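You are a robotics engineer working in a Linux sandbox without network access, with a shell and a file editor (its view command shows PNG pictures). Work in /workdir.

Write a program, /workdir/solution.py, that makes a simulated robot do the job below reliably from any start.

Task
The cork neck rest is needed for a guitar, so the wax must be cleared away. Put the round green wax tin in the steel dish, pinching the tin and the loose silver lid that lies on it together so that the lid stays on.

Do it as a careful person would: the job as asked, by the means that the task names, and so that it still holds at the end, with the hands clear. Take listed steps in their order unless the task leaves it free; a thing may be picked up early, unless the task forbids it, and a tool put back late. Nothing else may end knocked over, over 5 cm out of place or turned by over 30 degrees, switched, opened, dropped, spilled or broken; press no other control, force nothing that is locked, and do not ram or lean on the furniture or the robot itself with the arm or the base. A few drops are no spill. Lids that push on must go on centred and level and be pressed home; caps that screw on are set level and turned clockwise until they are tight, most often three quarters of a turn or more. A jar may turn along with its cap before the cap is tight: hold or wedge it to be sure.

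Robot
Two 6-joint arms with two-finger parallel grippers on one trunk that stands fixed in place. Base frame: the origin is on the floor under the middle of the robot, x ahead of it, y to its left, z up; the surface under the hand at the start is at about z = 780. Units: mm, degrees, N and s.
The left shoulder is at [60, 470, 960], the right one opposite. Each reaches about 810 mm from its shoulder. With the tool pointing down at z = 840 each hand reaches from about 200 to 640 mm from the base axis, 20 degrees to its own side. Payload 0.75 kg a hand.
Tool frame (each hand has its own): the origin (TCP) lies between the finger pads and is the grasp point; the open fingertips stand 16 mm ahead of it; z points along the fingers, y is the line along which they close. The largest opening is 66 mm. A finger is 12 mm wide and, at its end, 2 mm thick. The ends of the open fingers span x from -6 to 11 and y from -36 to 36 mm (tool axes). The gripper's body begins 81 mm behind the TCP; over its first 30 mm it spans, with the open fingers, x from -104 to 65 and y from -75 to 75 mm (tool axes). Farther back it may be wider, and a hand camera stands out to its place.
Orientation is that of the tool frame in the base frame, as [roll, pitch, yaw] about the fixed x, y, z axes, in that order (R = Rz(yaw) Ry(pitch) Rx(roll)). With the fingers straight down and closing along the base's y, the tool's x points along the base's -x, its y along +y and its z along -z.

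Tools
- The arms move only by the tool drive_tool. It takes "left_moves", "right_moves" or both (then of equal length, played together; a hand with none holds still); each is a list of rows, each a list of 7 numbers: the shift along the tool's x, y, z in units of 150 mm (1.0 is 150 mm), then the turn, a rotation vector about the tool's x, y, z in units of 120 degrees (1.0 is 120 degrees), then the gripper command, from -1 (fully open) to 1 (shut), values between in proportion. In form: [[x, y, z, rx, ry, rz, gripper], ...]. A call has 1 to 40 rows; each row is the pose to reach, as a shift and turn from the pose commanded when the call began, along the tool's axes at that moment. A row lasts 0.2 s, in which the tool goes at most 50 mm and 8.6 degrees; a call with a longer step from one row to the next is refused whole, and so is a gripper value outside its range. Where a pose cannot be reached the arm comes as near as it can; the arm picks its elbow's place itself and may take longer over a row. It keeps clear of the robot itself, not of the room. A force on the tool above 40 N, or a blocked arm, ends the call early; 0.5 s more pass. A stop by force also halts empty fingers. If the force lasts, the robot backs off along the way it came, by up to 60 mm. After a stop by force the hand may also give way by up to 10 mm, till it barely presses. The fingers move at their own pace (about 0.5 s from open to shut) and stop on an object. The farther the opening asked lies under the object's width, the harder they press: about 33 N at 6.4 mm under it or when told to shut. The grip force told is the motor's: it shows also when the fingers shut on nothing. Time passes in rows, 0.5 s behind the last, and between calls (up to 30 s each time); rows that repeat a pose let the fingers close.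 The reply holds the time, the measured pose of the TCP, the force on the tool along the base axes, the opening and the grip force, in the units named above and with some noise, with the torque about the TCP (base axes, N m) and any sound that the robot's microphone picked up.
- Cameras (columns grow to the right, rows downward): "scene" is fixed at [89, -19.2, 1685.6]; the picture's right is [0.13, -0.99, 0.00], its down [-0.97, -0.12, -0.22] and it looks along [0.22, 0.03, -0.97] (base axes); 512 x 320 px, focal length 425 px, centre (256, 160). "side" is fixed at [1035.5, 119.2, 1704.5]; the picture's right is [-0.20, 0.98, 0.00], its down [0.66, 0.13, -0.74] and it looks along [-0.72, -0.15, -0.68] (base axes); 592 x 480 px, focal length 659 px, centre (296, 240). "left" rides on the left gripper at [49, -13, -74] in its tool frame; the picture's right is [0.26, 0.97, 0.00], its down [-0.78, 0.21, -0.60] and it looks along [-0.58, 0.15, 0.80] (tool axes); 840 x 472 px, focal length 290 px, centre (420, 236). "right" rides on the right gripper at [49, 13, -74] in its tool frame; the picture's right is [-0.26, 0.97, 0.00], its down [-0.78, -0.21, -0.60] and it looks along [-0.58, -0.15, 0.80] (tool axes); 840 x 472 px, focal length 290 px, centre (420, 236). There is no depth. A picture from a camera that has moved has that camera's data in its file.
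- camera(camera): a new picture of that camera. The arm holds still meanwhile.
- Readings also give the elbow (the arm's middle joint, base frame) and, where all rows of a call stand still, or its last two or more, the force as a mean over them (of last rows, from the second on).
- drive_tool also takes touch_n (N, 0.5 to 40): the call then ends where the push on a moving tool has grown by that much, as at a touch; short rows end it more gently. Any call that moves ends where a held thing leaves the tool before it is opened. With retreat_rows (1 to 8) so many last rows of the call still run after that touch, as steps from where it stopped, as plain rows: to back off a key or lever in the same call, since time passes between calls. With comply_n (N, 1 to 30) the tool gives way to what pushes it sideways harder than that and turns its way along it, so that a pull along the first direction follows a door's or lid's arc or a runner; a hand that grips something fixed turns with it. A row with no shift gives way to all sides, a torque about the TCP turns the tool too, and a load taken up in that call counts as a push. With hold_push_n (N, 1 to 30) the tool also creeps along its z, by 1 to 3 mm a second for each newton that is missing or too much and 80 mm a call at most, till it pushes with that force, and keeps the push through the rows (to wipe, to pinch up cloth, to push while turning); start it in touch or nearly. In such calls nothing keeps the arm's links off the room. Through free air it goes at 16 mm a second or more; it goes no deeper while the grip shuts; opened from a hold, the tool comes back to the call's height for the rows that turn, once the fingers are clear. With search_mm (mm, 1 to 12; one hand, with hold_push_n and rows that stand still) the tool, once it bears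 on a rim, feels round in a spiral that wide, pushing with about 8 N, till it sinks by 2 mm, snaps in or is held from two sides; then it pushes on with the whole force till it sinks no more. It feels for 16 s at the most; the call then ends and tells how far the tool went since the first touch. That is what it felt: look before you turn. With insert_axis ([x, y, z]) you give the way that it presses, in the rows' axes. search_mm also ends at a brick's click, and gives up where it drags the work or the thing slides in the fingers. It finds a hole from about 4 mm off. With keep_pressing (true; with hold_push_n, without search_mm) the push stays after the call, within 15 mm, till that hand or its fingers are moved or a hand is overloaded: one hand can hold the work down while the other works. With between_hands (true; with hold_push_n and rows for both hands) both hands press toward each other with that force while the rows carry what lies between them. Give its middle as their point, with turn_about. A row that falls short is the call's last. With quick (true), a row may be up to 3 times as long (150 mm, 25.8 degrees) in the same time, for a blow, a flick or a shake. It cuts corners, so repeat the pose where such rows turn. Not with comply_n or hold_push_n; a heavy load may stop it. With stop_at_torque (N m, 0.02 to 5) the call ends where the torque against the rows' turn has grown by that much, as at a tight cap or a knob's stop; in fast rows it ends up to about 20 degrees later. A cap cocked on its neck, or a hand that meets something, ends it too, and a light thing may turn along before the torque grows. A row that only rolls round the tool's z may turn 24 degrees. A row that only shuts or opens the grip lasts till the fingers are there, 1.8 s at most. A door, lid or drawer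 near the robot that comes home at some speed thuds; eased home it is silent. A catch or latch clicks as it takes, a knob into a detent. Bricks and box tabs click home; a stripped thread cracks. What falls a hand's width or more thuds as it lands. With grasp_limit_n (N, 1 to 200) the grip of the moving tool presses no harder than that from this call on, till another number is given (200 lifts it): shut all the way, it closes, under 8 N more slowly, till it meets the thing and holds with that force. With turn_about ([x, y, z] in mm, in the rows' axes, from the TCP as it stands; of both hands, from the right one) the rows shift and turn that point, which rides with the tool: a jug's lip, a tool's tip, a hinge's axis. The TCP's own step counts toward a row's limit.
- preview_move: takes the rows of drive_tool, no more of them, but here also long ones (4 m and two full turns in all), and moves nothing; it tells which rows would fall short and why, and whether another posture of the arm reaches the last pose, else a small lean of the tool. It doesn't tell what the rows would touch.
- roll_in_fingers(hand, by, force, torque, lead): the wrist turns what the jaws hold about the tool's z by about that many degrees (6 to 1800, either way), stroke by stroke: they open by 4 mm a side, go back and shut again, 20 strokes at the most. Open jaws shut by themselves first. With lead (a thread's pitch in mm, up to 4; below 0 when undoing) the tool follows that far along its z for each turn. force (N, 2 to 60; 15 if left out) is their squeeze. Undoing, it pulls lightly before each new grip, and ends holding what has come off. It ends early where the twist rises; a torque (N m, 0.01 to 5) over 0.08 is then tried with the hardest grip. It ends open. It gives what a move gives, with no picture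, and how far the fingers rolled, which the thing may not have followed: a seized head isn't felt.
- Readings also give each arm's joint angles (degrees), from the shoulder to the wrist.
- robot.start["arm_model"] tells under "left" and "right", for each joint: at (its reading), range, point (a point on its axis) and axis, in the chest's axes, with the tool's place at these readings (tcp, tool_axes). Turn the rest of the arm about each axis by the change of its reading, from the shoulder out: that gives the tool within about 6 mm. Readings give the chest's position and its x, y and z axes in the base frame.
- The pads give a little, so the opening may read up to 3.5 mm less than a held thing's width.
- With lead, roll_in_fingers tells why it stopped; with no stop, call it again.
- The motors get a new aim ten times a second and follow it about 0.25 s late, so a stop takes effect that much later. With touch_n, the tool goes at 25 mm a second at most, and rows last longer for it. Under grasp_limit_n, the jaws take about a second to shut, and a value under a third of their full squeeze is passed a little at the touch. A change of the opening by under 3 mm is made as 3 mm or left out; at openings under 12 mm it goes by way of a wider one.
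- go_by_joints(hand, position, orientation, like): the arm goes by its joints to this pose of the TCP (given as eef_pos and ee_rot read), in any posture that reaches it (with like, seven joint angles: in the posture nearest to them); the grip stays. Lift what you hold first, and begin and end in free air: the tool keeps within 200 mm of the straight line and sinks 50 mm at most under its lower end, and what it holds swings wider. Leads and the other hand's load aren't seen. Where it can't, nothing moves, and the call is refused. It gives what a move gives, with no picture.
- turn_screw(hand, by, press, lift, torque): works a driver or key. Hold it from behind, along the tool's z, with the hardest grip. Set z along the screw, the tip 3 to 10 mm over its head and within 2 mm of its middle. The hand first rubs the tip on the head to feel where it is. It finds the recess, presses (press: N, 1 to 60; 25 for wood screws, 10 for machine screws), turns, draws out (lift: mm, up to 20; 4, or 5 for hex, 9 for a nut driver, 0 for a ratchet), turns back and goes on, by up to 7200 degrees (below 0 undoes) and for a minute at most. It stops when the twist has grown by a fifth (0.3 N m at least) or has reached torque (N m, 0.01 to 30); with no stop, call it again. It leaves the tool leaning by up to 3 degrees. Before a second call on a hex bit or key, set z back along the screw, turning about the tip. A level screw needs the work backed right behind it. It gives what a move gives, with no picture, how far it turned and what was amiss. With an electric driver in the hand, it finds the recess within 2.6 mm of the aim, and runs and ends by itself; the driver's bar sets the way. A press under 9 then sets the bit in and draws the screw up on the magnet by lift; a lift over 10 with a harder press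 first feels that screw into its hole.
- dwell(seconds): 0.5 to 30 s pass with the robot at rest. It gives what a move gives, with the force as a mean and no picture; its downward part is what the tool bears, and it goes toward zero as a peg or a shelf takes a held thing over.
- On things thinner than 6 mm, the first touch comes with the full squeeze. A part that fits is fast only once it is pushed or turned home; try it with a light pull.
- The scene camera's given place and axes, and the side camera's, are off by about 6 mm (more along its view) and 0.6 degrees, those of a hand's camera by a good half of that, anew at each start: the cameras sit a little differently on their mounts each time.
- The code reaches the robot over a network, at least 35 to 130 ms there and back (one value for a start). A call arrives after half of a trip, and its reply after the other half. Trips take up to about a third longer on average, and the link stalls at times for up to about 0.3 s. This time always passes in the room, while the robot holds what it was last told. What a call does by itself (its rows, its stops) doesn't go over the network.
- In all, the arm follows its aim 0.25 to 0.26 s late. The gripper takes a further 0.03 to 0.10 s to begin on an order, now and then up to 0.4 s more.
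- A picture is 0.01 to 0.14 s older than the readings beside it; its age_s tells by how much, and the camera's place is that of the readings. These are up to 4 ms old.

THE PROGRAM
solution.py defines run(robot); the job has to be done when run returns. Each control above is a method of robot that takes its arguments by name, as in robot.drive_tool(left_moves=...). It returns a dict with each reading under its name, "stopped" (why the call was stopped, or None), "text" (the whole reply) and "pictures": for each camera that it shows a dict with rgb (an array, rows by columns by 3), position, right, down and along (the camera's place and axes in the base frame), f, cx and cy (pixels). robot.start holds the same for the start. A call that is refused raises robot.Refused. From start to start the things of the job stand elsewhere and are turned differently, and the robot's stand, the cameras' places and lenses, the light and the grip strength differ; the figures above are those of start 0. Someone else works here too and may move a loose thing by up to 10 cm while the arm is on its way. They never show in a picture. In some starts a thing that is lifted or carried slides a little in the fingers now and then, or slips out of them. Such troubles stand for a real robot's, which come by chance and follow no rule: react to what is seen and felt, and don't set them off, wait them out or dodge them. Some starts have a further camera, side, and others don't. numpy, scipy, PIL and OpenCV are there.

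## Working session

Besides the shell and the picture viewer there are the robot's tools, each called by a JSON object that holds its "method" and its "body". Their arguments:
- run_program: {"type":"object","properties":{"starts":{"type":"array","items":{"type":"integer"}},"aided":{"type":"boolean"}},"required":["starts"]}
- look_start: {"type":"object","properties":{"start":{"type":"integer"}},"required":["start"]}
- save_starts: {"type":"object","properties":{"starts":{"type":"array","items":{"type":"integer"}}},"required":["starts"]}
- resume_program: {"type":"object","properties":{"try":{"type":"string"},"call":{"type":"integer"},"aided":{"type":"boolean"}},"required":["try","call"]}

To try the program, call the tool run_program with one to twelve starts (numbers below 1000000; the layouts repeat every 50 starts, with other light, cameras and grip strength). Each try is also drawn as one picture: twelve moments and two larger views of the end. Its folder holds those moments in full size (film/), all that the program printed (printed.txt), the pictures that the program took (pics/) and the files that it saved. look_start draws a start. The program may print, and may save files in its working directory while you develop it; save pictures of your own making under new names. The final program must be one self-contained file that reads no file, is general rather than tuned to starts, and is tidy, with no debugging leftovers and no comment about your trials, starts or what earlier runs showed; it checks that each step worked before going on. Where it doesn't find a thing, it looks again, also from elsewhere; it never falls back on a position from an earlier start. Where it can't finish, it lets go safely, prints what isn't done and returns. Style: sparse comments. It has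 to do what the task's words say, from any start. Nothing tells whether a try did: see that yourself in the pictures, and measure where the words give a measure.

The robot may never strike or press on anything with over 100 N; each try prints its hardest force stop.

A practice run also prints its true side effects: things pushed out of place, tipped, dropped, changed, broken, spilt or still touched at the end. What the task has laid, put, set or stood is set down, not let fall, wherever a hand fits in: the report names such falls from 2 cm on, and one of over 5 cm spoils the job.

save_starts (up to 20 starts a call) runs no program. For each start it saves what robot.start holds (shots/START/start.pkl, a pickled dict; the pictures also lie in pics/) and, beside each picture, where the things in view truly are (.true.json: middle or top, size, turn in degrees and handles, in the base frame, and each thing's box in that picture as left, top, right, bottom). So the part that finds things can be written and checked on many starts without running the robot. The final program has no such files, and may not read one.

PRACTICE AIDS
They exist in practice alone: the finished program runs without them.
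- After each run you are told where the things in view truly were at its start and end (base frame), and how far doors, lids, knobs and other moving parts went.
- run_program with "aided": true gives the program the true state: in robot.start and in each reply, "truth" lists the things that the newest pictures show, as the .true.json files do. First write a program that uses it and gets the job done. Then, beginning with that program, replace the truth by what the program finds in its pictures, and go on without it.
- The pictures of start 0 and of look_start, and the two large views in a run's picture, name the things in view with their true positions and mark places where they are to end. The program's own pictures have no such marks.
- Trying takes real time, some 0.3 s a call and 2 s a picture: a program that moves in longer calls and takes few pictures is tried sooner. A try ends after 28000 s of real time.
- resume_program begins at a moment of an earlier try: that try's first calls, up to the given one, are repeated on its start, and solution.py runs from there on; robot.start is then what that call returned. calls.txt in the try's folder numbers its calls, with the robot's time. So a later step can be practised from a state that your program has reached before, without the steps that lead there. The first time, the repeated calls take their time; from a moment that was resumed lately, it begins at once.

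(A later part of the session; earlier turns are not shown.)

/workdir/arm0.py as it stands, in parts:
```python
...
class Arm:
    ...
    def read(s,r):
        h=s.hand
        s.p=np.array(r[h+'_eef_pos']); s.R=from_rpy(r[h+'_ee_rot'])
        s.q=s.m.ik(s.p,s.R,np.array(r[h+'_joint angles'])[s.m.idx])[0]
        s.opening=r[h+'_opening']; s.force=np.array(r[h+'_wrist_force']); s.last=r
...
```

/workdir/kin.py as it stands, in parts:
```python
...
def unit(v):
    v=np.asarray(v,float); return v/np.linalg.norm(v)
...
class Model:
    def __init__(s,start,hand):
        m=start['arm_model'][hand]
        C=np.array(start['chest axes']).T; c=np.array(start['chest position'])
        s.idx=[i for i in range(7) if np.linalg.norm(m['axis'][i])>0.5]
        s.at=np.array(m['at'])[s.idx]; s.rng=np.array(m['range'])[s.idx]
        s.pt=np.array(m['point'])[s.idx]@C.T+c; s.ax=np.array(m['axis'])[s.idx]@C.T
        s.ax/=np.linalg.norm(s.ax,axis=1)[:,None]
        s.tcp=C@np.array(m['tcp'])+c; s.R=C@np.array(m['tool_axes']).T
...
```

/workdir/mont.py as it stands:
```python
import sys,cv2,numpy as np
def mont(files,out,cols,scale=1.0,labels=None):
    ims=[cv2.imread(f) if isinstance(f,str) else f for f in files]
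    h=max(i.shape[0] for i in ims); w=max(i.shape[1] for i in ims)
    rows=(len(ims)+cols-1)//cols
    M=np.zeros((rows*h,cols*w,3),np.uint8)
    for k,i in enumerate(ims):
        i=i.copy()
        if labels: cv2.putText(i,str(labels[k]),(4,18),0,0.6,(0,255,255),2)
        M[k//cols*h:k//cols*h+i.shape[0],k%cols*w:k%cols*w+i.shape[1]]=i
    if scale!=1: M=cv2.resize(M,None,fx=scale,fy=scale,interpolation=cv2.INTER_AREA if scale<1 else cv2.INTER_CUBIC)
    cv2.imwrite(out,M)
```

```bash
cd /workdir; cat > vis.py <<'E'
import cv2
from scipy.ndimage import map_coordinates

UP=np.array([0.,0.,1.])
WARM,GREEN,BRIGHT,CORK=8,9,10,11

def turn(v): return Rot.from_rotvec(v).as_matrix()
def ramp(a,lo,hi): return np.clip((a-lo)/(hi-lo),0,1)

class View:
    def __init__(s,pic,eye=None,axes=None):
        s.rgb=np.asarray(pic['rgb'])
        s.eye=np.array(pic['position'],float) if eye is None else eye
        s.axes=np.column_stack([pic['right'],pic['down'],pic['along']]) if axes is None else axes
        s.f,s.centre=pic['f'],np.array([pic['cx'],pic['cy']])-0.5
        s.h,s.w=s.rgb.shape[:2]
        s.blind=np.zeros((s.h,s.w),np.uint8)
        r,g,b=cv2.split(np.log(cv2.GaussianBlur(s.rgb.astype(np.float32),(0,0),0.9)+12))
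        s.tones=np.dstack([(r+g+b)/3,1.5*(r-g),g-b])
        s.gx=cv2.Sobel(s.tones,-1,1,0,scale=1/8); s.gy=cv2.Sobel(s.tones,-1,0,1,scale=1/8)
    def project(s,X):
        c=(X-s.eye)@s.axes
        return c[...,:2]/np.maximum(c[...,2:],1)*s.f+s.centre
    def seen(s,uv,margin=2):
        u,v=np.rint(uv).astype(int).T
        ok=(u>=margin)&(v>=margin)&(u<s.w-margin)&(v<s.h-margin)
        ok[ok]=s.blind[v[ok],u[ok]]==0
        return ok
    def normals(s,X,T):
        d=s.project(X+0.2*T)-s.project(X)
        return d[:,::-1]*[1,-1]/(np.linalg.norm(d,axis=1,keepdims=True)+1e-9)
    def hide(s,X,margin=4):
        hull=cv2.convexHull(np.clip(s.project(X),-4000,4000).astype(np.int32))
        cv2.fillConvexPoly(s.blind,hull,1); cv2.polylines(s.blind,[hull],True,1,2*margin)
    def strength(s,uv,n):
        u,v=uv[...,0].astype(np.float32),uv[...,1].astype(np.float32)
        gx,gy=(cv2.remap(g,u,v,cv2.INTER_LINEAR) for g in (s.gx,s.gy))
        return edge_strength(gx,gy,n[:,0,None,None],n[:,1,None,None])
    def maps(s,spread):
        out=[]
        for a in np.arange(8)*np.pi/8:
            e=edge_strength(s.gx,s.gy,np.cos(a),np.sin(a)); e=(e/(e+0.05)).astype(np.float32)
            e=cv2.GaussianBlur(cv2.dilate(cv2.GaussianBlur(e,(0,0),0.8),np.ones((2*spread+1,)*2)),(0,0),0.4+0.5*spread)
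            out.append(e)
        lum,rg,gb=cv2.split(s.tones-np.median(s.tones[::4,::4],axis=(0,1)))
        rg=rg/1.5
        out+= [ramp(rg+gb,0.12,0.4)*ramp(-rg,-0.42,-0.28)*ramp(lum,0.1,0.5),ramp(-rg,0.08,0.3)*ramp(gb,-0.05,0.08),ramp(lum,0.1,0.6)*ramp(-np.abs(rg+gb),-0.5,-0.3),ramp(rg,0.12,0.3)*ramp(gb,0.1,0.3)]
        out=np.array(out,np.float32)
        fill=np.median(out[:,::4,::4],axis=(1,2))
        out[:,s.blind>0]=fill[:,None]
        out[:,[0,-1],:]=fill[:,None,None]; out[:,:,[0,-1]]=fill[:,None,None]
        return out

def edge_strength(gx,gy,nx,ny):
    across=np.sqrt(((gx*nx+gy*ny)**2).sum(-1)); along=np.sqrt(((gx*ny-gy*nx)**2).sum(-1))
    return np.maximum(across-0.8*along,0)

def ring(r,z,n=64):
    a=(np.arange(n)+0.5)*2*np.pi/n
    out=np.column_stack([np.cos(a),np.sin(a),0*a])
    return out*r+z*UP,np.cross(UP,out),out
def segment(a,b,n):
    a,b=np.array(a,float),np.array(b,float)
    return a+(b-a)*((np.arange(n)+0.5)/n)[:,None],np.tile(unit(b-a),(n,1))
def crossing(P,eye,z):
    t=(z-P[:,2])/(eye[2]-P[:,2]+1e-9)
    return np.where(t>0,np.linalg.norm((P+t[:,None]*(eye-P))[:,:2],axis=1),1e9)
def flanks(r0,z0,r1,z1,eye,n):
    d=np.hypot(*eye[:2]); k=(r1-r0)/(z1-z0); c=(r0+k*(eye[2]-z0))/max(d,1e-6)
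    if abs(c)>0.95: return []
    out=[np.array([np.cos(a),np.sin(a),0]) for a in np.arctan2(eye[1],eye[0])+np.array([-1,1])*np.arccos(c)]
    return [segment(o*r0+z0*UP,o*r1+z1*UP,n) for o in out]
def join(parts): return np.vstack([p[0] for p in parts]),np.vstack([p[1] for p in parts])

D=dict(tr=45.,tz=1.,lr0=47.,lz0=16.5,lr=47.3,lz=24.5,dr=32.,dz=17.5,
       rr=74.,rz=42.,fr=60.,fz=3.,br=62.)
def tin_edges(eye):
    parts=[]
    for r,z in ((D['tr'],D['tz']),(D['lr0'],D['lz0'])):
        P,T,out=ring(r,z); ok=((eye-P)*out).sum(1)>0.1*np.linalg.norm(eye); parts.append((P[ok],T[ok]))
    P,T,out=ring(D['lr'],D['lz']); ok=(((eye-P)*out).sum(1)>0)|(eye[2]>D['lz']+0.08*np.linalg.norm(eye)); parts.append((P[ok],T[ok]))
    P,T,out=ring(D['dr'],D['dz'],48); ok=crossing(P,eye,D['lz'])<D['lr']-6; parts.append((P[ok],T[ok]))
    if eye[2]<1.2*np.hypot(*eye[:2]): parts+=flanks(D['tr'],3,D['tr'],14,eye,5)+flanks(D['lr0'],18,D['lr'],23,eye,3)
    return join(parts)
def tin_patches(eye):
    P,_,out=ring(D['tr'],8,48); band=P[(((eye-P)*out).sum(1)>0.3*np.linalg.norm(eye))]
    P=ring(38,D['dz'],48)[0]; wax=P[crossing(P,eye,D['lz'])<D['lr']-3]
    P=ring(22,D['dz'],24)[0]; disc=P[crossing(P,eye,D['lz'])<D['lr']-3]
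    return [(band,GREEN,0.4),(wax,WARM,0.5),(disc,WARM,-0.4)]
def dish_edges(eye):
    parts=[ring(D['rr'],D['rz'],96)[:2]]
    P,T,_=ring(D['fr'],D['fz'],80); ok=crossing(P,eye,D['rz'])<D['rr']-3; parts.append((P[ok],T[ok]))
    return join(parts)
def dish_patches(eye):
    P=np.vstack([ring(r,D['fz'],24)[0] for r in (30,50)])
    return [(P[crossing(P,eye,D['rz'])<D['rr']-3],BRIGHT,0.3),(ring(D['rr']+10,D['rz'],32)[0],BRIGHT,-0.3)]

def scan(view,maps,edges,patches,p,R,shifts):
    eye=R.T@(view.eye-p)
    P,T=edges(eye); X=P@R.T+p; n=view.normals(X,T@R.T)
    layer=np.rint(np.arctan2(n[:,1],n[:,0])*8/np.pi).astype(int)%8
    weight=np.full(len(X),1/len(X))
    for Q,k,w in patches(eye):
        if len(Q)>3:
            X=np.vstack([X,Q@R.T+p]); layer=np.r_[layer,[k]*len(Q)]; weight=np.r_[weight,[w/len(Q)]*len(Q)]
    c=((X-view.eye)@view.axes).astype(np.float32); d=(shifts@view.axes).astype(np.float32)
    k=view.f/np.maximum(c[:,2]+d[:,2:],1)
    u=np.clip((c[:,0]+d[:,:1])*k+view.centre[0]+0.5,0,view.w-1).astype(np.int32)
    v=np.clip((c[:,1]+d[:,1:2])*k+view.centre[1]+0.5,0,view.h-1).astype(np.int32)
    return maps.ravel()[(layer*view.h+v)*view.w+u]@weight

def refine(view,edges,p,R,prior,reach=(6,4,3,2,2,2)):
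    p0,R0,sp,sr=prior
    W=np.diag(np.r_[np.ones(3)/sp,np.ones(3)/np.radians(sr)]**2)
    share=0
    for span in reach:
        P,T=edges(R.T@(view.eye-p)); X=P@R.T+p
        uv=view.project(X); ok=view.seen(uv); total=len(X)
        if ok.sum()<15: return p,R,0.,0.
        X,uv=X[ok],uv[ok]; n=view.normals(X,T[ok]@R.T)
        t=np.arange(-span-1,span+1.01,0.5)
        e=view.strength(uv[:,None]+t[:,None]*n[:,None],n)
        peak=(e[:,1:-1]>e[:,:-2])&(e[:,1:-1]>=e[:,2:])
        merit=peak*e[:,1:-1]/(e[:,1:-1]+0.05)*np.exp(-0.5*(t[1:-1]/(span+0.5))**2)
        k=merit.argmax(1)+1; i=np.arange(len(k))
        a,b,c=e[i,k-1],e[i,k],e[i,k+1]
        off=t[k]+np.clip(0.25*(a-c)/np.minimum(a-2*b+c,-1e-6),-0.25,0.25)
        w=(merit.max(1)>0)*b/(b+0.03)
        G=np.column_stack([((view.project(X+0.1*a)-uv)*n).sum(1)*10 for a in np.eye(3)])
        J=np.hstack([G,np.cross(X-p,G)])
        pull=np.r_[p0-p,Rot.from_matrix(R0@R.T).as_rotvec()]
        x=np.zeros(6)
        for scale in (span,0.6*span,0.35*span):
            k=w/(1+((off-J@x)/scale)**2)**2*0.3
            x=np.linalg.solve(J.T@(J*k[:,None])+W,J.T@(k*off)+W@pull)
        p,R=p+x[:3],turn(x[3:])@R
        share=np.mean(w*np.exp(-0.5*((off-J@x)/0.9)**2))
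    return p,R,share,ok.sum()/total

def peaks(shifts,score,count,apart):
    score=score.copy(); out=[]
    for _ in range(count):
        k=score.argmax(); out.append((score[k],shifts[k]))
        score[np.linalg.norm(shifts-shifts[k],axis=1)<apart]=-9
    return out

def locate(view,edges,patches,p,R,within,lean):
    along=unit(p-view.eye); side=unit(np.cross(along,R[:,2])); up=np.cross(side,along)
    dist=np.linalg.norm(p-view.eye); step=dist/80
    a=np.arange(-within,within+step/2,step); b=np.arange(-within,within+step,2.5*step)
    shifts=np.stack(np.meshgrid(a,a,b),-1).reshape(-1,3)
    shifts=shifts[np.linalg.norm(shifts,axis=1)<=within*1.1+step]@np.array([side,up,along])
    maps=view.maps(2); seeds=[]
    for tilt in ((-0.7*lean,0,0.7*lean) if lean>2.5 else (0,)):
        Rk=turn(side*np.radians(tilt))@R
        seeds+=[(s,p+d,Rk) for s,d in peaks(shifts,scan(view,maps,edges,patches,p,Rk,shifts),4,3*step)]
    seeds.sort(key=lambda a:-a[0])
    best=None
    for _,pk,Rk in seeds[:8]:
        fit=refine(view,edges,pk,Rk,(p,R,within,lean))
        merit=fit[2]*min(1,fit[3]/0.6)+0.5*scan(view,maps,edges,patches,fit[0],fit[1],np.zeros((1,3)))[0]
        if best is None or merit>best[0]: best=(merit,fit)
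    return best[1]+(best[0],)

def draw(view,edges,p,R,im=None,col=(0,0,255),S=1):
    if im is None: im=cv2.resize(view.rgb[:,:,::-1].copy(),None,fx=S,fy=S,interpolation=cv2.INTER_CUBIC)
    P,T=edges(R.T@(view.eye-p)); uv=view.project(P@R.T+p)
    for (u,v),ok in zip(uv,view.seen(uv)):
        cv2.circle(im,(int(((u+.5)*S-.5)*8),int(((v+.5)*S-.5)*8)),8,col if ok else (255,0,0),-1,cv2.LINE_AA,3)
    return im
E
cat > lib.py <<'E'
exec(open('kin.py').read()); exec(open('vis.py').read())
import json,glob,pickle,time,os
from mont import mont
np.set_printoptions(precision=2,suppress=True,linewidth=200)
def load(f):
    P=json.load(open(f[:-3]+'json')); P['rgb']=cv2.imread(f)[:,:,::-1].copy(); return P
def truth(i):
    T={}
    for f in glob.glob(f'shots/{i%50}/pics/*.true.json'):
        for t in json.load(open(f))['things']: T[t['name']]=np.array(t['centre'])
    return T['open wax tin']-[0,0,10.5],T['steel parts dish']-[0,0,21]
EYE=np.array([48.7,13,-74.]); AXES=Rot.from_matrix(np.array([[-0.256, -0.7758, -0.5767], [0.9667, -0.2054, -0.1529], [0.0002, -0.5966, 0.8025]])).as_matrix()
E
cat > t6.py <<'E'
from lib import *
# bundle: finger segments shared, camera offset per start
SEG=np.array([[[5,34,16],[-4,34,16]],[[-4,34,15],[-28,40,-55]],[[8,35,13],[19,56,-38]],[[0,36,-3],[-19,40.5,-58]],[[0,36,-3],[8,40.5,-46]],[[6,34,14],[17,39.5,-36]]],float)
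NS=[5,25,25,20,20,20]
def make(SEG):
    parts=[segment(a*m-EYE,b*m-EYE,n) for m in ([1,1,1],[1,-1,1]) for (a,b),n in zip(SEG,NS)]
    J=join(parts); return lambda eye:J
views=[]
for i in range(40):
    P=load(f'shots/{i}/pics/000_right.png'); views.append(View(P,EYE,AXES))
    P=load(f'shots/{i}/pics/000_left.png'); P['rgb']=P['rgb'][:,::-1].copy(); views.append(View(P,EYE,AXES))
# seed from start 2's measured lines
o=EYE;M=np.diag([1,-1,1])
def ray(u): return unit(AXES@[(u[0]-419.5)/289.6,(u[1]-235.5)/289.6,1])
def online(a,b0,b1):
    n=M@np.cross(ray(b0),ray(b1)); t=n@(M@o-o)/(n@ray(a)); return o+t*ray(a)
SEG=np.array([[[2.95,37.9,23.9],[-6.83,36.67,21.34]],[online((525,189),(335.5,226),(287,470)),online((670,459),(335.5,226),(287,470))],[online((535,156),(321,203),(110,322)),online((790,182),(321,203),(110,322))],
 [online((551,206),(311,251),(259,470)),online((695,456),(311,251),(259,470))],[online((553,204),(311,251),(196,373)),online((685,293),(311,251),(196,373))],[online((530,158),(323.5,203),(185,315)),online((665,220),(323.5,203),(185,315))]])
g=np.arange(-9,9.1,1.); sh=np.stack(np.meshgrid(g,g,np.arange(-14,14.1,1.5)),-1).reshape(-1,3)@AXES.T
fits=[]
E_=make(SEG)
for v in views:
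    m=v.maps(3); d=sh[scan(v,m,E_,lambda e:[],EYE,np.eye(3),sh).argmax()]
    fits.append(refine(v,E_,EYE+d,np.eye(3),(EYE,np.eye(3),6,0.4),(10,8,6,4,3,2,2)))
print(np.array([f[2] for f in fits]))
pickle.dump((SEG,fits),open('fb.pkl','wb'))
T=np.array([f[0]-EYE for f in fits])@AXES
print(T.mean(0),T.std(0)); print(T[:10])
E
time python3 t6.py
```

```text
[0.72 0.75 0.65 0.6  0.75 0.71 0.76 0.66 0.74 0.58 0.64 0.72 0.69 0.66 0.68 0.71 0.72 0.72 0.67 0.58 0.74 0.62 0.65 0.64 0.74 0.64 0.69 0.63 0.61 0.68 0.72 0.6  0.63 0.65 0.69 0.71 0.7  0.65 0.67
 0.68 0.75 0.65 0.71 0.73 0.7  0.66 0.64 0.7  0.66 0.7  0.6  0.71 0.73 0.69 0.72 0.64 0.64 0.73 0.64 0.72 0.59 0.65 0.67 0.66 0.64 0.67 0.7  0.74 0.68 0.64 0.68 0.7  0.6  0.63 0.7  0.65 0.62 0.61
 0.68 0.67]
[-1.19 -2.43  3.16] [2.31 1.75 4.71]
[[-2.44 -1.42  5.09]
 [-1.73 -3.28  1.71]
 [ 1.48 -3.52 -2.49]
 [-3.13 -2.98  3.42]
 [-0.46  0.1  -0.03]
 [-4.36 -5.61 -0.9 ]
 [-1.61 -1.43  3.53]
 [-2.91 -2.48  7.49]
 [-1.37 -2.91 -4.22]
 [-0.57 -2.49  2.06]]
real	1m2.390s
user	1m3.387s
sys	0m3.607s
```

```bash
cd /workdir; cat > t7.py <<'E'
from lib import *
SEG,fits=pickle.load(open('fb.pkl','rb'))
NS=[5,25,25,20,20,20]
def make(SEG):
    parts=[segment(a*m-EYE,b*m-EYE,n) for m in ([1,1,1],[1,-1,1]) for (a,b),n in zip(SEG,NS)]
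    J=join(parts); return lambda eye:J
views=[]
for i in range(40):
    P=load(f'shots/{i}/pics/000_right.png'); views.append(View(P,EYE,AXES))
    P=load(f'shots/{i}/pics/000_left.png'); P['rgb']=P['rgb'][:,::-1].copy(); views.append(View(P,EYE,AXES))
def meas(v,E_,p,R):
    P,T=E_(0); X=P@R.T+p; uv=v.project(X); n=v.normals(X,T@R.T); t=np.arange(-2,2.01,.1)
    e=v.strength(uv[:,None]+t[:,None]*n[:,None],n); k=e.argmax(1); b=e.max(1)
    return uv+t[k][:,None]*n,n,(b/(b+.03))*(k>0)*(k<40)*v.seen(uv)
from scipy.sparse import lil_matrix
for it in range(2):
    Ms=[meas(v,make(SEG),f[0],f[1]) for v,f in zip(views,fits)]
    x0=np.r_[SEG.ravel(),np.concatenate([np.r_[f[0]-EYE,Rot.from_matrix(f[1]).as_rotvec()*100] for f in fits])]
    def res(x):
        S=x[:36].reshape(6,2,3); P=make(S)(0)[0]; out=[]
        for k,(v,(uv,n,w)) in enumerate(zip(views,Ms)):
            y=x[36+6*k:42+6*k]
            r=((v.project(P@turn(y[3:]/100).T+EYE+y[:3])-uv)*n).sum(1)
            out+= [w*r/np.sqrt(np.sqrt(1+(r/.5)**2)),(y[:3]@AXES)/[2.2,2.2,4.5],y[3:]/0.5]
        d=S-SEG; out.append((d*np.array([unit(b-a) for a,b in SEG])[:,None]).sum(2).ravel()*0.3)
        return np.concatenate(out)
    sp=lil_matrix((236*80+12,len(x0)),dtype=int); sp[:,:36]=1
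    for k in range(80): sp[236*k:236*k+236,36+6*k:42+6*k]=1
    x=x0.copy()
    from scipy.optimize._numdiff import approx_derivative,group_columns
    for j in range(4):
        J=approx_derivative(res,x,method='2-point',abs_step=1e-4,sparsity=(sp.tocsr(),group_columns(sp.tocsr())))
        x=x-np.linalg.solve((J.T@J).toarray()+1e-6*np.eye(len(x)),J.T@res(x))
    SEG=x[:36].reshape(6,2,3); Y=x[36:].reshape(-1,6)
    fits=[(EYE+y[:3],turn(y[3:]/100)) for y in Y]
    print(np.round(SEG,1).tolist(),(Y[:,:3]@AXES).mean(0),(Y[:,:3]@AXES).std(0),Y[:,3:].std(0)*.573,res(x).std())
E
time python3 t7.py
```

```text
[[[7.1, 31.6, 12.3], [-3.4, 31.4, 11.7]], [[1.6, 31.6, 16.0], [-24.5, 38.7, -58.2]], [[9.9, 34.6, 12.2], [20.2, 56.0, -38.3]], [[4.2, 33.6, -3.0], [-16.0, 39.0, -59.7]], [[3.7, 33.5, -2.8], [11.8, 37.8, -44.2]], [[8.4, 32.0, 19.1], [19.4, 37.8, -37.4]]] [ 0.85 -0.19 -0.69] [1.97 1.57 4.05] [0.19 0.18 0.2 ] 0.25360384876309366
[[[7.1, 32.0, 13.1], [-3.4, 31.8, 12.5]], [[1.4, 31.7, 16.1], [-24.7, 38.8, -58.1]], [[9.7, 34.9, 12.3], [20.2, 56.2, -38.5]], [[4.3, 33.6, -2.4], [-16.1, 39.2, -59.1]], [[3.7, 33.8, -3.7], [12.0, 38.0, -45.5]], [[8.6, 31.7, 19.1], [19.2, 37.9, -37.1]]] [ 0.84 -0.2  -0.64] [1.97 1.57 4.05] [0.19 0.18 0.2 ] 0.2635490470245026
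real	0m18.605s
user	0m15.878s
sys	0m2.657s
```

```bash
cd /workdir; cat > t8.py <<'E'
from lib import *
from scipy.sparse import lil_matrix
from scipy.optimize._numdiff import approx_derivative,group_columns
_,fits=pickle.load(open('fb.pkl','rb'))
SEG=np.array([[[7.1, 32.0, 13.1], [-3.4, 31.8, 12.5]], [[1.4, 31.7, 16.1], [-24.7, 38.8, -58.1]], [[9.7, 34.9, 12.3], [20.2, 56.2, -38.5]], [[4.3, 33.6, -2.4], [-16.1, 39.2, -59.1]], [[3.7, 33.8, -3.7], [12.0, 38.0, -45.5]], [[8.6, 31.7, 19.1], [19.2, 37.9, -37.1]]])
def cut(s,z0,z1): return [s[0]+(s[1]-s[0])*(z-s[0,2])/(s[1,2]-s[0,2]) for z in (z0,z1)]
SEG[1]=cut(SEG[1],8,-55);SEG[2]=cut(SEG[2],8,-36);SEG[3]=cut(SEG[3],-8,-55);SEG[4]=cut(SEG[4],-8,-42);SEG[5]=cut(SEG[5],6,-35)
NS=[5,25,25,20,20,20]
def make(SEG,w=66):
    d=np.array([0,(w-66)/2,0])
    parts=[segment((a+d)*m-EYE,(b+d)*m-EYE,n) for m in ([1,1,1],[1,-1,1]) for (a,b),n in zip(SEG,NS)]
    J=join(parts); return lambda eye:J
views=[];cam=[];W=[]
for i in range(40):
    P=load(f'shots/{i}/pics/000_right.png'); views.append(View(P,EYE,AXES))
    P=load(f'shots/{i}/pics/000_left.png'); P['rgb']=P['rgb'][:,::-1].copy(); views.append(View(P,EYE,AXES))
cam=list(range(80));W=[65.9]*80
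for n,w in (('063',66),('066',50),('069',33),('073',23))*3:
    views.append(View(load(f'runs/004_start2/pics/{n}_right.png'),EYE,AXES)); cam.append(4); W.append(w)
md=np.mean([f[0] for f in fits],0)-EYE
fits=[refine(v,make(SEG),f[0]-md,f[1],(EYE,np.eye(3),4,0.2),(10,8,6,4,3,2,2)) for v,f in zip(views,fits)]
def meas(v,E_,p,R,s):
    P,T=E_(0); X=P@R.T+p; uv=v.project(X); n=v.normals(X,T@R.T); t=np.linspace(-s,s,41)
    e=v.strength(uv[:,None]+t[:,None]*n[:,None],n); k=e.argmax(1); b=e.max(1)
    return uv+t[k][:,None]*n,n,(b/(b+.03))*(k>0)*(k<40)*v.seen(uv)
for it in range(4):
    Ms=[meas(v,make(SEG,w),fits[c][0],fits[c][1],2 if (w>60 or it>1) else 5) for v,c,w in zip(views,cam,W)]
    x0=np.r_[SEG.ravel(),np.concatenate([np.r_[f[0]-EYE,Rot.from_matrix(f[1]).as_rotvec()*100] for f in fits])]
    def res(x):
        S=x[:36].reshape(6,2,3); Ps={w:make(S,w)(0)[0] for w in set(W)}; out=[]
        for k,w_,v,(uv,n,w) in zip(cam,W,views,Ms):
            y=x[36+6*k:42+6*k]
            r=((v.project(Ps[w_]@turn(y[3:]/100).T+EYE+y[:3])-uv)*n).sum(1)
            out+= [w*r/np.sqrt(np.sqrt(1+(r/1)**2)),(y[:3]@AXES)/[2,2,4],y[3:]/0.35]
        d=S-SEG; out.append((d*np.array([unit(b-a) for a,b in SEG])[:,None]).sum(2).ravel()*0.05)
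        return np.concatenate(out)
    sp=lil_matrix((236*len(views)+12,len(x0)),dtype=int); sp[:,:36]=1
    for j,k in enumerate(cam): sp[236*j:236*j+236,36+6*k:42+6*k]=1
    x=x0.copy(); sp=sp.tocsr(); gc=group_columns(sp)
    for j in range(5):
        J=approx_derivative(res,x,method='2-point',abs_step=1e-4,sparsity=(sp,gc))
        lam=np.r_[np.full(36,.3),np.zeros(len(x)-36)]
        x=x-np.linalg.solve((J.T@J).toarray()+np.diag(lam),J.T@res(x))
    SEG=x[:36].reshape(6,2,3); Y=x[36:].reshape(-1,6)
    fits=[(EYE+y[:3],turn(y[3:]/100)) for y in Y]
    r=res(x)
    print((Y[:,:3]@AXES).mean(0),(Y[0::2,:3]@AXES).mean(0),(Y[:,:3]@AXES).std(0),Y[:,3:].mean(0)*.573,r.std(),[round(r[236*j:236*j+230].std(),2) for j in range(80,84)])
print(np.round(SEG,2).tolist())
pickle.dump((SEG,fits),open('fb2.pkl','wb'))
E
time python3 t8.py
```

```text
[ 0.61 -0.44 -0.14] [ 0.74 -0.14  0.31] [2.03 1.62 4.15] [ 0.   -0.   -0.01] 0.3538181717563782 [np.float64(0.27), np.float64(0.45), np.float64(0.7), np.float64(0.7)]
[ 0.59 -0.46 -0.11] [ 0.73 -0.19  0.35] [2.02 1.61 4.15] [ 0.01 -0.01 -0.01] 0.33804218685141485 [np.float64(0.27), np.float64(0.43), np.float64(0.47), np.float64(0.62)]
[ 0.55 -0.45 -0.01] [ 0.68 -0.16  0.45] [2.03 1.62 4.17] [ 0.   -0.   -0.02] 0.30886929571562693 [np.float64(0.27), np.float64(0.26), np.float64(0.31), np.float64(0.33)]
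[ 0.54 -0.45 -0.07] [ 0.69 -0.17  0.39] [2.03 1.61 4.17] [ 0.   -0.   -0.02] 0.3172921177548954 [np.float64(0.3), np.float64(0.28), np.float64(0.32), np.float64(0.35)]
[[[7.0, 32.92, 15.01], [-3.32, 33.24, 15.09]], [[-3.17, 33.58, 8.85], [-27.77, 40.23, -61.11]], [[9.49, 37.37, 10.46], [20.39, 59.57, -42.41]], [[0.85, 35.27, -6.9], [-17.18, 40.11, -57.78]], [[3.2, 35.12, -5.91], [11.7, 39.31, -48.1]], [[9.84, 33.66, 9.59], [17.6, 37.94, -30.79]]]
real	0m42.429s
user	0m39.580s
sys	0m3.027s
```

```bash
cd /workdir; cat >> vis.py <<'E'

FINGER_EDGES=np.array([[[7.0,32.9,15.0],[-3.3,33.2,15.1]],[[-3.2,33.6,8.9],[-27.8,40.2,-61.1]],[[9.5,37.4,10.5],[20.4,59.6,-42.4]],
  [[0.9,35.3,-6.9],[-17.2,40.1,-57.8]],[[3.2,35.1,-5.9],[11.7,39.3,-48.1]],[[9.8,33.7,9.6],[17.6,37.9,-30.8]]])
FINGER_HULLS=[np.array([[8,33,16],[-4,33,16],[8.5,35.5,16],[-4,35.5,16],[-30,41,-66],[20.5,60,-42],[20,39,-42],[20,41,-66]]),
  np.array([[20,39,-36],[20,60,-40],[33,40,-45],[33,62,-47],[37,41,-58],[37,63,-58],[0,41,-66],[20,63,-70]])]
def both_fingers(P,opening):
    P=P+[0,(opening-66)/2,0]
    return P,P*[1,-1,1]
def calibrate(pic,eye,axes,opening):
    view=View(pic,eye,axes)
    model=join([segment(a-eye,b-eye,n) for F in both_fingers(FINGER_EDGES,opening) for (a,b),n in zip(F,(5,25,25,20,20,20))])
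    edges=lambda _:model
    a=np.arange(-8,8.1,1.); shifts=np.stack(np.meshgrid(a,a,np.arange(-14,14.1,1.5)),-1).reshape(-1,3)@axes.T
    d=shifts[scan(view,view.maps(3),edges,lambda _:[],eye,np.eye(3),shifts).argmax()]
    p,R,share,_=refine(view,edges,eye+d,np.eye(3),(eye,np.eye(3),4,0.2),(10,8,6,4,3,2,2))
    return eye+R.T@(eye-p),R.T@axes,share
E
cat > t9.py <<'E'
from lib import *
out=[];ims=[]
for d in sorted(glob.glob('runs/00[56]_start*')):
    i=int(d.split('start')[1]); tin,dish=truth(i)
    fs=sorted(glob.glob(d+'/pics/*_right.png'))
    eye,axes,sh=calibrate(load(fs[1]),EYE,AXES,66)
    e2,_,_=calibrate(load(fs[0]),EYE,AXES,66)
    print(i,eye,e2-eye,round(sh,2))
    for k,f in enumerate(fs[1:]):
        P=load(f); Rt=np.column_stack([P['right'],P['down'],P['along']])@AXES.T; Rt=Rot.from_matrix(Rt).as_matrix(); pt=np.array(P['position'])-Rt@EYE
        v=View(P,pt+Rt@eye,Rt@axes)
        for H in FINGER_HULLS:
            for F in both_fingers(H,66): v.hide(F@Rt.T+pt)
        E_,Pa,p0=(tin_edges,tin_patches,tin) if k<3 else (dish_edges,dish_patches,dish)
        t=time.time(); p,R,sh,seen,mer=locate(v,E_,Pa,p0,np.eye(3),40,6)
        print('   ',k,p-p0,Rot.from_matrix(R).as_rotvec(degrees=True),round(sh,2),round(seen,2),round(mer,2),round(time.time()-t,1)) if k in (0,2,4) else 0
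        out.append((f,k,v.eye,v.axes,v.blind,p,R,sh))
        im=draw(v,E_,p,R); im[cv2.Canny(v.blind*255,1,1)>0]=(255,255,0)
        if k in (0,2,3,4): ims.append(im[:400,40:560])
pickle.dump(out,open('fits.pkl','wb'))
mont(ims[:24],'pics/e1.png',6,0.64)
E
time python3 t9.py
```

```text
0 [ 49.99  13.8  -74.58] [ 0.07  0.06 -0.32] 0.66
    0 [ 0.46 16.33 -1.87] [0.96 0.68 0.  ] 0.72 0.96 1.43 1.0
    2 [ 1.1  14.09 -2.4 ] [1.29 1.47 0.01] 0.63 0.94 1.31 1.2
    4 [-6.75 11.54  0.36] [ 0.83  1.28 -0.  ] 0.52 0.72 0.89 1.1
2 [ 48.78  11.65 -70.59] [-0.01  0.07 -0.1 ] 0.7
    0 [  7.26  17.12 -16.2 ] [-0.09  2.54 -0.  ] 0.72 0.93 1.38 1.1
    2 [  9.38  13.31 -14.96] [-0.11  2.62  0.  ] 0.71 1.0 1.37 1.3
    4 [-7.83 11.92  8.38] [1.28 2.34 0.  ] 0.51 0.7 0.84 1.1
1 [ 45.29   9.03 -70.73] [ 0.07  0.24 -0.48] 0.52
    0 [-0.1  -4.72  7.54] [ 0.96 -0.89  0.  ] 0.66 0.94 1.31 1.1
    2 [ 0.17 -2.93  7.82] [ 1.47 -1.11  0.  ] 0.59 1.0 1.07 1.3
    4 [-0.49 -2.29  7.65] [ 0.44 -1.67 -0.01] 0.51 0.74 0.85 1.0
10 [ 54.04  10.02 -78.47] [ 0.07  0.05 -0.38] 0.69
    0 [ 1.46 13.74 -1.3 ] [-0.52 -0.2  -0.  ] 0.73 0.93 1.43 0.9
    2 [ 1.29 12.62 -1.71] [-0.7  -0.13 -0.  ] 0.61 1.0 1.32 1.2
    4 [-3.85 10.12  2.  ] [ 3.1  -1.94  0.  ] 0.49 0.75 0.86 1.0
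12 [ 49.52   8.63 -80.38] [ 0.09  0.12 -0.36] 0.68
    0 [-5.3  29.33  6.35] [ 0.1  -1.84 -0.  ] 0.73 1.0 1.48 1.2
    2 [-4.86 26.88  3.16] [-0.4  -1.06 -0.  ] 0.71 0.72 1.29 1.1
    4 [-6.54 20.08  2.5 ] [-0.32 -0.9  -0.  ] 0.52 0.7 0.88 0.9
14 [ 53.85  16.94 -80.37] [ 0.06 -0.   -0.33] 0.7
    0 [-1.32 -5.46  9.68] [ 2.29 -1.27  0.  ] 0.72 0.94 1.39 0.8
    2 [ 2.63 -8.31  9.  ] [ 1.8  -1.06  0.  ] 0.65 1.0 1.33 1.2
    4 [-1.05 -2.29  8.95] [ 1.63 -1.52 -0.01] 0.57 0.82 0.94 1.1
15 [ 50.52  13.19 -77.86] [ 0.06  0.07 -0.16] 0.73
    0 [-3.33 14.21  6.41] [-0.02 -1.6   0.  ] 0.73 0.96 1.44 1.0
    2 [-4.24 13.8   5.06] [-0.15 -1.63 -0.  ] 0.66 0.94 1.37 1.2
    4 [-4.43  9.37  4.93] [-0.36 -1.23 -0.  ] 0.53 0.74 0.9 0.9
3 [ 49.31  12.78 -74.01] [ 0.01  0.06 -0.04] 0.7
    0 [-2.03 -1.42  3.94] [-1.34 -1.25 -0.  ] 0.73 0.91 1.34 1.0
    2 [-1.64 -0.21  3.42] [-1.29 -1.8  -0.  ] 0.69 1.0 1.35 1.0
    4 [-0.87 -1.34  3.95] [-1.35 -2.25 -0.  ] 0.55 0.82 0.94 1.0
4 [ 44.22  11.57 -69.22] [ 0.03  0.07 -0.2 ] 0.72
    0 [-6.65 27.59  7.43] [-1.4  -2.61 -0.  ] 0.74 0.98 1.49 1.0
    2 [-7.26 26.89  4.45] [-1.85 -2.76 -0.  ] 0.7 0.72 1.28 1.1
    4 [-6.25 16.24  2.36] [-1.52 -1.4  -0.01] 0.51 0.69 0.87 1.0
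5 [ 46.22  10.82 -70.14] [ 0.08  0.1  -0.09] 0.67
    0 [  2.86 -13.68   3.57] [-0.67 -0.46  0.  ] 0.7 0.9 1.33 1.0
    2 [  2.78 -11.03   4.88] [-0.28 -0.89  0.  ] 0.56 1.0 1.3 1.1
    4 [ 0.74 -8.01  7.29] [-0.36 -1.33 -0.  ] 0.54 0.79 0.89 1.0
7 [ 49.28  13.51 -72.88] [-0.    0.04  0.02] 0.64
    0 [  9.53 -11.16 -10.52] [-0.16  2.37  0.  ] 0.71 0.83 1.34 0.9
    2 [ 12.65 -11.34  -7.93] [0.15 1.71 0.  ] 0.68 1.0 1.41 1.2
    4 [-0.54 -7.94 -0.78] [ 0.59  1.67 -0.01] 0.59 0.78 0.95 1.1
8 [ 50.66  12.78 -81.35] [ 0.07  0.08 -0.31] 0.7
    0 [  1.94 -19.75   2.33] [-1.63 -1.23  0.  ] 0.72 0.88 1.32 1.0
    2 [  2.38 -16.88   3.41] [-1.45 -2.04  0.  ] 0.65 1.0 1.31 1.1
    4 [  1.77 -13.66   7.06] [-1.51 -2.32 -0.01] 0.57 0.79 0.92 0.9
real	1m23.759s
user	1m28.184s
sys	0m3.604s
```

View /workdir/pics/e1.png

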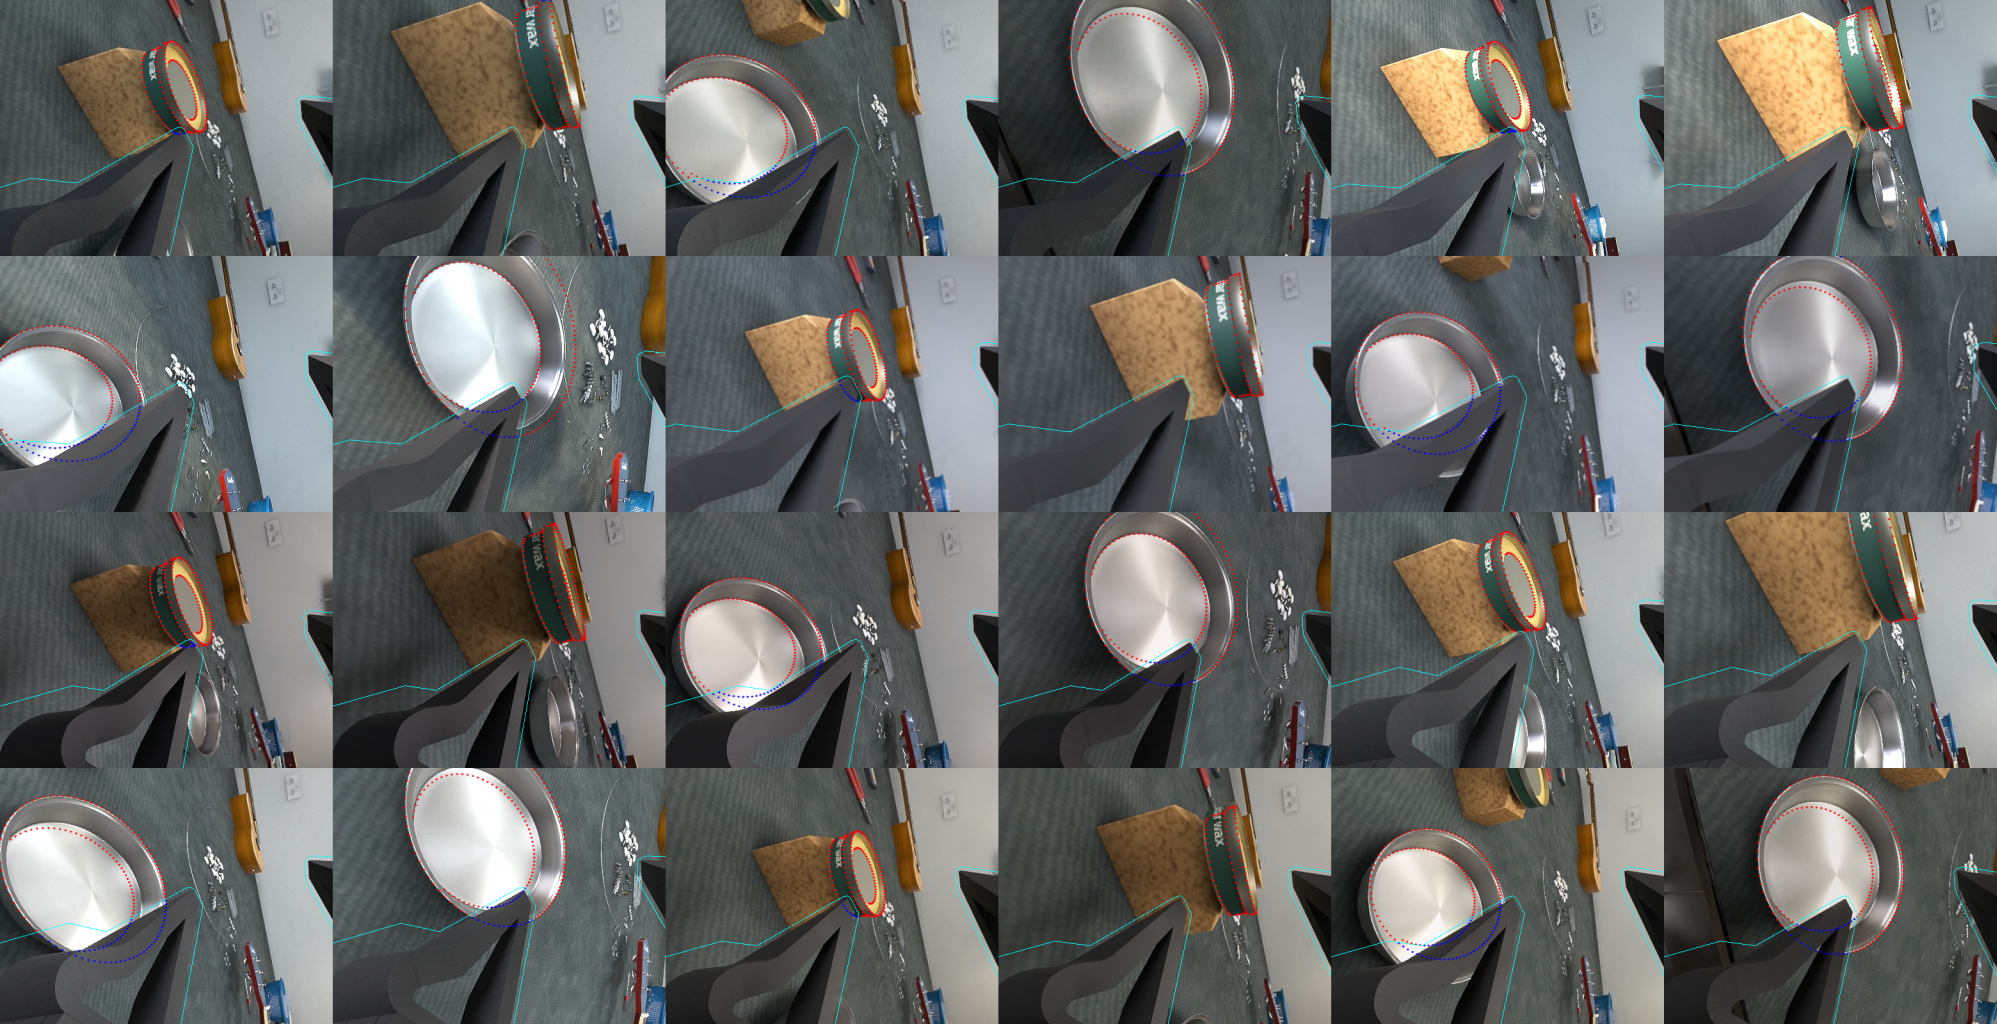

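```bash
cd /workdir; cat > t10.py <<'E'
from lib import *
import lib
F=pickle.load(open('fits.pkl','rb'))
V=[]
for f,k,eye,axes,blind,p,R,sh in F:
    v=View(load(f),eye,axes); v.blind=blind; V.append([v,k,p,R])
def ev(ks,E_,upd=False,reach=(3,2,2)):
    s=[]
    for x in V:
        if x[1] in ks:
            p,R,sh,_=refine(x[0],E_,x[2],x[3],(x[2],x[3],20,5),reach); s.append(sh)
            if upd: x[2],x[3]=p,R
    return np.mean(s)
for fr in (61,62,63,64,65,66):
    r=[]
    for fz in (1,3,5,7):
        D['fr'],D['fz']=fr,fz; r.append(ev((3,4),dish_edges,reach=(10,8,6,4,3,2,2)))
    print(fr,np.array(r)*100)
for it in range(2):
  for key in ('tr','tz','lr0','lz0','dr','dz','lz'):
    c=D[key]; r=[]
    ds=np.array([-.8,-.4,0,.4,.8])
    for d in ds: D[key]=c+d; r.append(ev((0,1,2),tin_edges))
    D[key]=c+ds[np.argmax(r)] if key!='lz' else c; print(key,D[key],np.array(r)*100); ev((0,1,2),tin_edges,True)
E
time python3 t10.py
```

```text
61 [55.3  57.31 60.41 59.48]
62 [55.54 59.24 59.45 59.55]
63 [55.95 57.18 54.27 56.7 ]
64 [55.83 52.73 55.16 58.2 ]
65 [54.7  52.65 54.65 61.31]
66 [51.78 53.19 58.2  63.66]
tr 45.0 [65.77 66.76 67.11 67.1  66.51]
tz 1.4 [62.3  63.97 67.11 68.61 68.26]
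lr0 46.6 [67.9  68.71 68.7  68.06 67.  ]
lz0 16.1 [63.4  68.57 68.43 64.   59.27]
dr 32.4 [66.92 67.58 68.27 68.86 68.11]
dz 17.1 [68.67 69.4  68.64 67.64 67.08]
lz 24.5 [65.28 69.71 69.3  64.27 59.51]
tr 45.8 [64.75 66.94 69.4  71.59 72.59]
tz 1.4 [64.8  69.86 72.57 71.71 67.6 ]
lr0 46.6 [71.74 72.51 72.6  71.88 70.8 ]
lz0 16.1 [62.55 68.47 72.57 70.94 64.89]
dr 32.8 [71.11 71.94 72.57 72.63 72.19]
dz 17.1 [71.43 72.55 72.65 71.56 70.1 ]
lz 24.5 [66.52 71.84 72.63 68.09 62.06]
real	0m59.096s
user	0m55.872s
sys	0m2.061s
```

```bash
cd /workdir; python3 -c "
from mont import mont
import cv2,glob
def c(f,x,y,s=330):
    return cv2.resize(cv2.imread(f)[y:y+s,x:x+s],(825,825),interpolation=cv2.INTER_CUBIC)
a=sorted(glob.glob('runs/006_start14/pics/*_right.png'))[5]
mont([c(a,120,0),c('runs/004_start2/pics/086_right.png',170,0,260)],'pics/e1.png',2)
"
```

```text
(no output)
```

View /workdir/pics/e1.png

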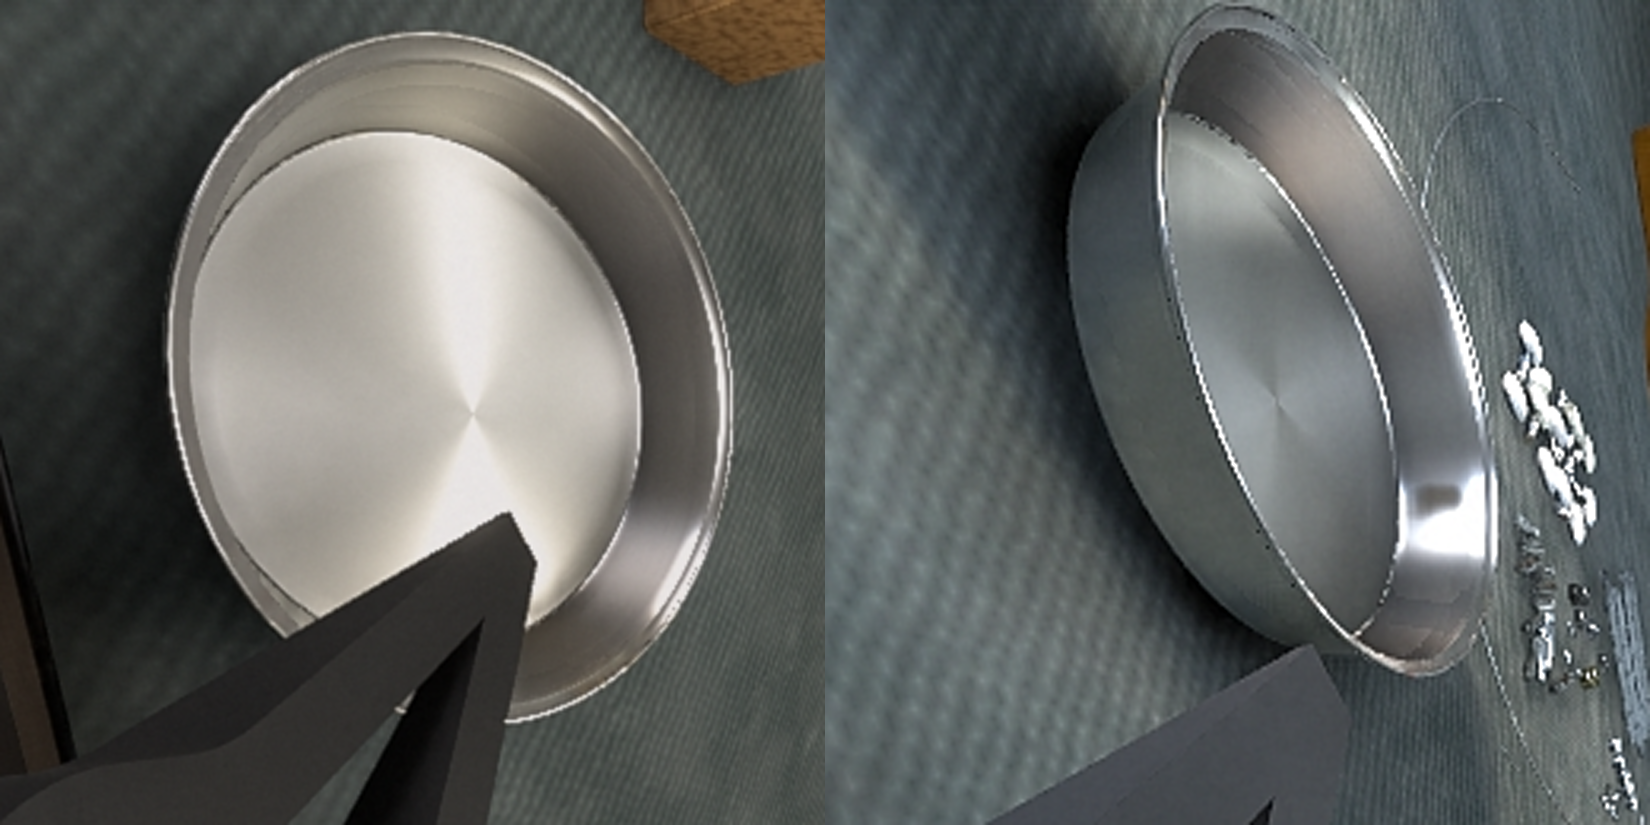

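```bash
cd /workdir; cat > t11.py <<'E'
from lib import *
F=pickle.load(open('fits.pkl','rb'))
def manual(f,pts,S,off,eye,axes,p0):
    v=View(load(f),eye,axes)
    def ray(u): return unit(v.axes@np.r_[((np.array(u)+.5)/S-.5+off-v.centre)/v.f,1])
    def res(x):
        p=x[:3];R=turn([x[3],x[4],0]); e=R.T@(v.eye-p); out=[]
        for key,r,z in (('rim',75,41.5),('floor',x[5],x[6]),('base',x[7],0.5)):
            for u in pts.get(key,[]):
                d=R.T@ray(u); X=e+d*(z-e[2])/d[2]; out.append(np.hypot(*X[:2])-r)
        d=R.T@ray(pts['c']); X=e+d*(x[6]-e[2])/d[2]
        return np.r_[out,2*X[:2],1e-3*(x[7]-66)]
    r=least_squares(res,np.r_[p0,0,0,65,4,66]); print(r.x[:3]-p0,np.degrees(r.x[3:5]),r.x[5:],r.fun.std())
f=sorted(glob.glob('runs/006_start14/pics/*_right.png'))[5]; x=[a for a in F if a[0]==f][0]
manual(f,dict(rim=[(420,31),(300,68),(215,163),(167,320),(190,480),(280,630),(520,723),(660,638),(722,510),(733,400),(690,225),(570,85)],floor=[(380,131),(290,153),(220,222),(500,172),(590,272),(641,430),(612,545),(530,625),(262,572)],c=(473,415)),2.5,np.array([120,0]),x[2],x[3],truth(14)[1])
f='runs/004_start2/pics/086_right.png';P=load(f)
eye,axes,sh=calibrate(P,EYE,AXES,66)
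Rt=np.column_stack([P['right'],P['down'],P['along']])@AXES.T; pt=np.array(P['position'])-Rt@EYE
manual(f,{k:(np.array(a)-[825,0]).tolist() for k,a in dict(rim=[(1230,3),(1175,42),(1156,120),(1168,260),(1210,410),(1290,575),(1425,677),(1478,630),(1499,500),(1470,340),(1400,175),(1310,50)],floor=[(1175,112),(1260,163),(1340,285),(1390,430),(1399,520),(1385,600),(1358,636)],base=[(1100,120),(1070,190),(1070,290),(1110,430),(1190,560),(1290,640)],c=(1278,402)).items()},825/260,np.array([170,0]),pt+Rt@eye,Rt@axes,truth(2)[1])
V=[]
for f,k,eye,axes,blind,p,R,sh in F:
    if k<3: continue
    v=View(load(f),eye,axes); v.blind=blind; V.append([v,k,p,R])
D['rr']=74.7;D['rz']=41.5
for fr in (64,65,66,67,68):
    r=[]
    for fz in (2,4,6,8,10):
        D['fr'],D['fz']=fr,fz; r.append(np.mean([refine(v,dish_edges,p,R,(p,R,20,5),(12,10,8,6,4,3,2,2))[2] for v,k,p,R in V]))
    print(fr,np.array(r)*100)
E
time python3 t11.py
```

```text
[ 1.34 -2.85  6.62] [ 0.   -1.37] [63.5  10.68 66.  ] 0.708959414948663
[  2.91   1.46 -24.87] [-1.71  3.59] [64.84 11.22 57.27] 2.5079304187014877
64 [52.08 53.62 56.83 62.03 71.65]
65 [52.35 55.43 57.78 66.24 68.55]
66 [52.29 54.65 62.02 66.88 64.89]
67 [53.26 58.71 63.62 65.84 61.28]
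68 [56.32 60.9  63.78 64.98 56.12]
real	0m22.766s
user	0m22.001s
sys	0m0.925s
```

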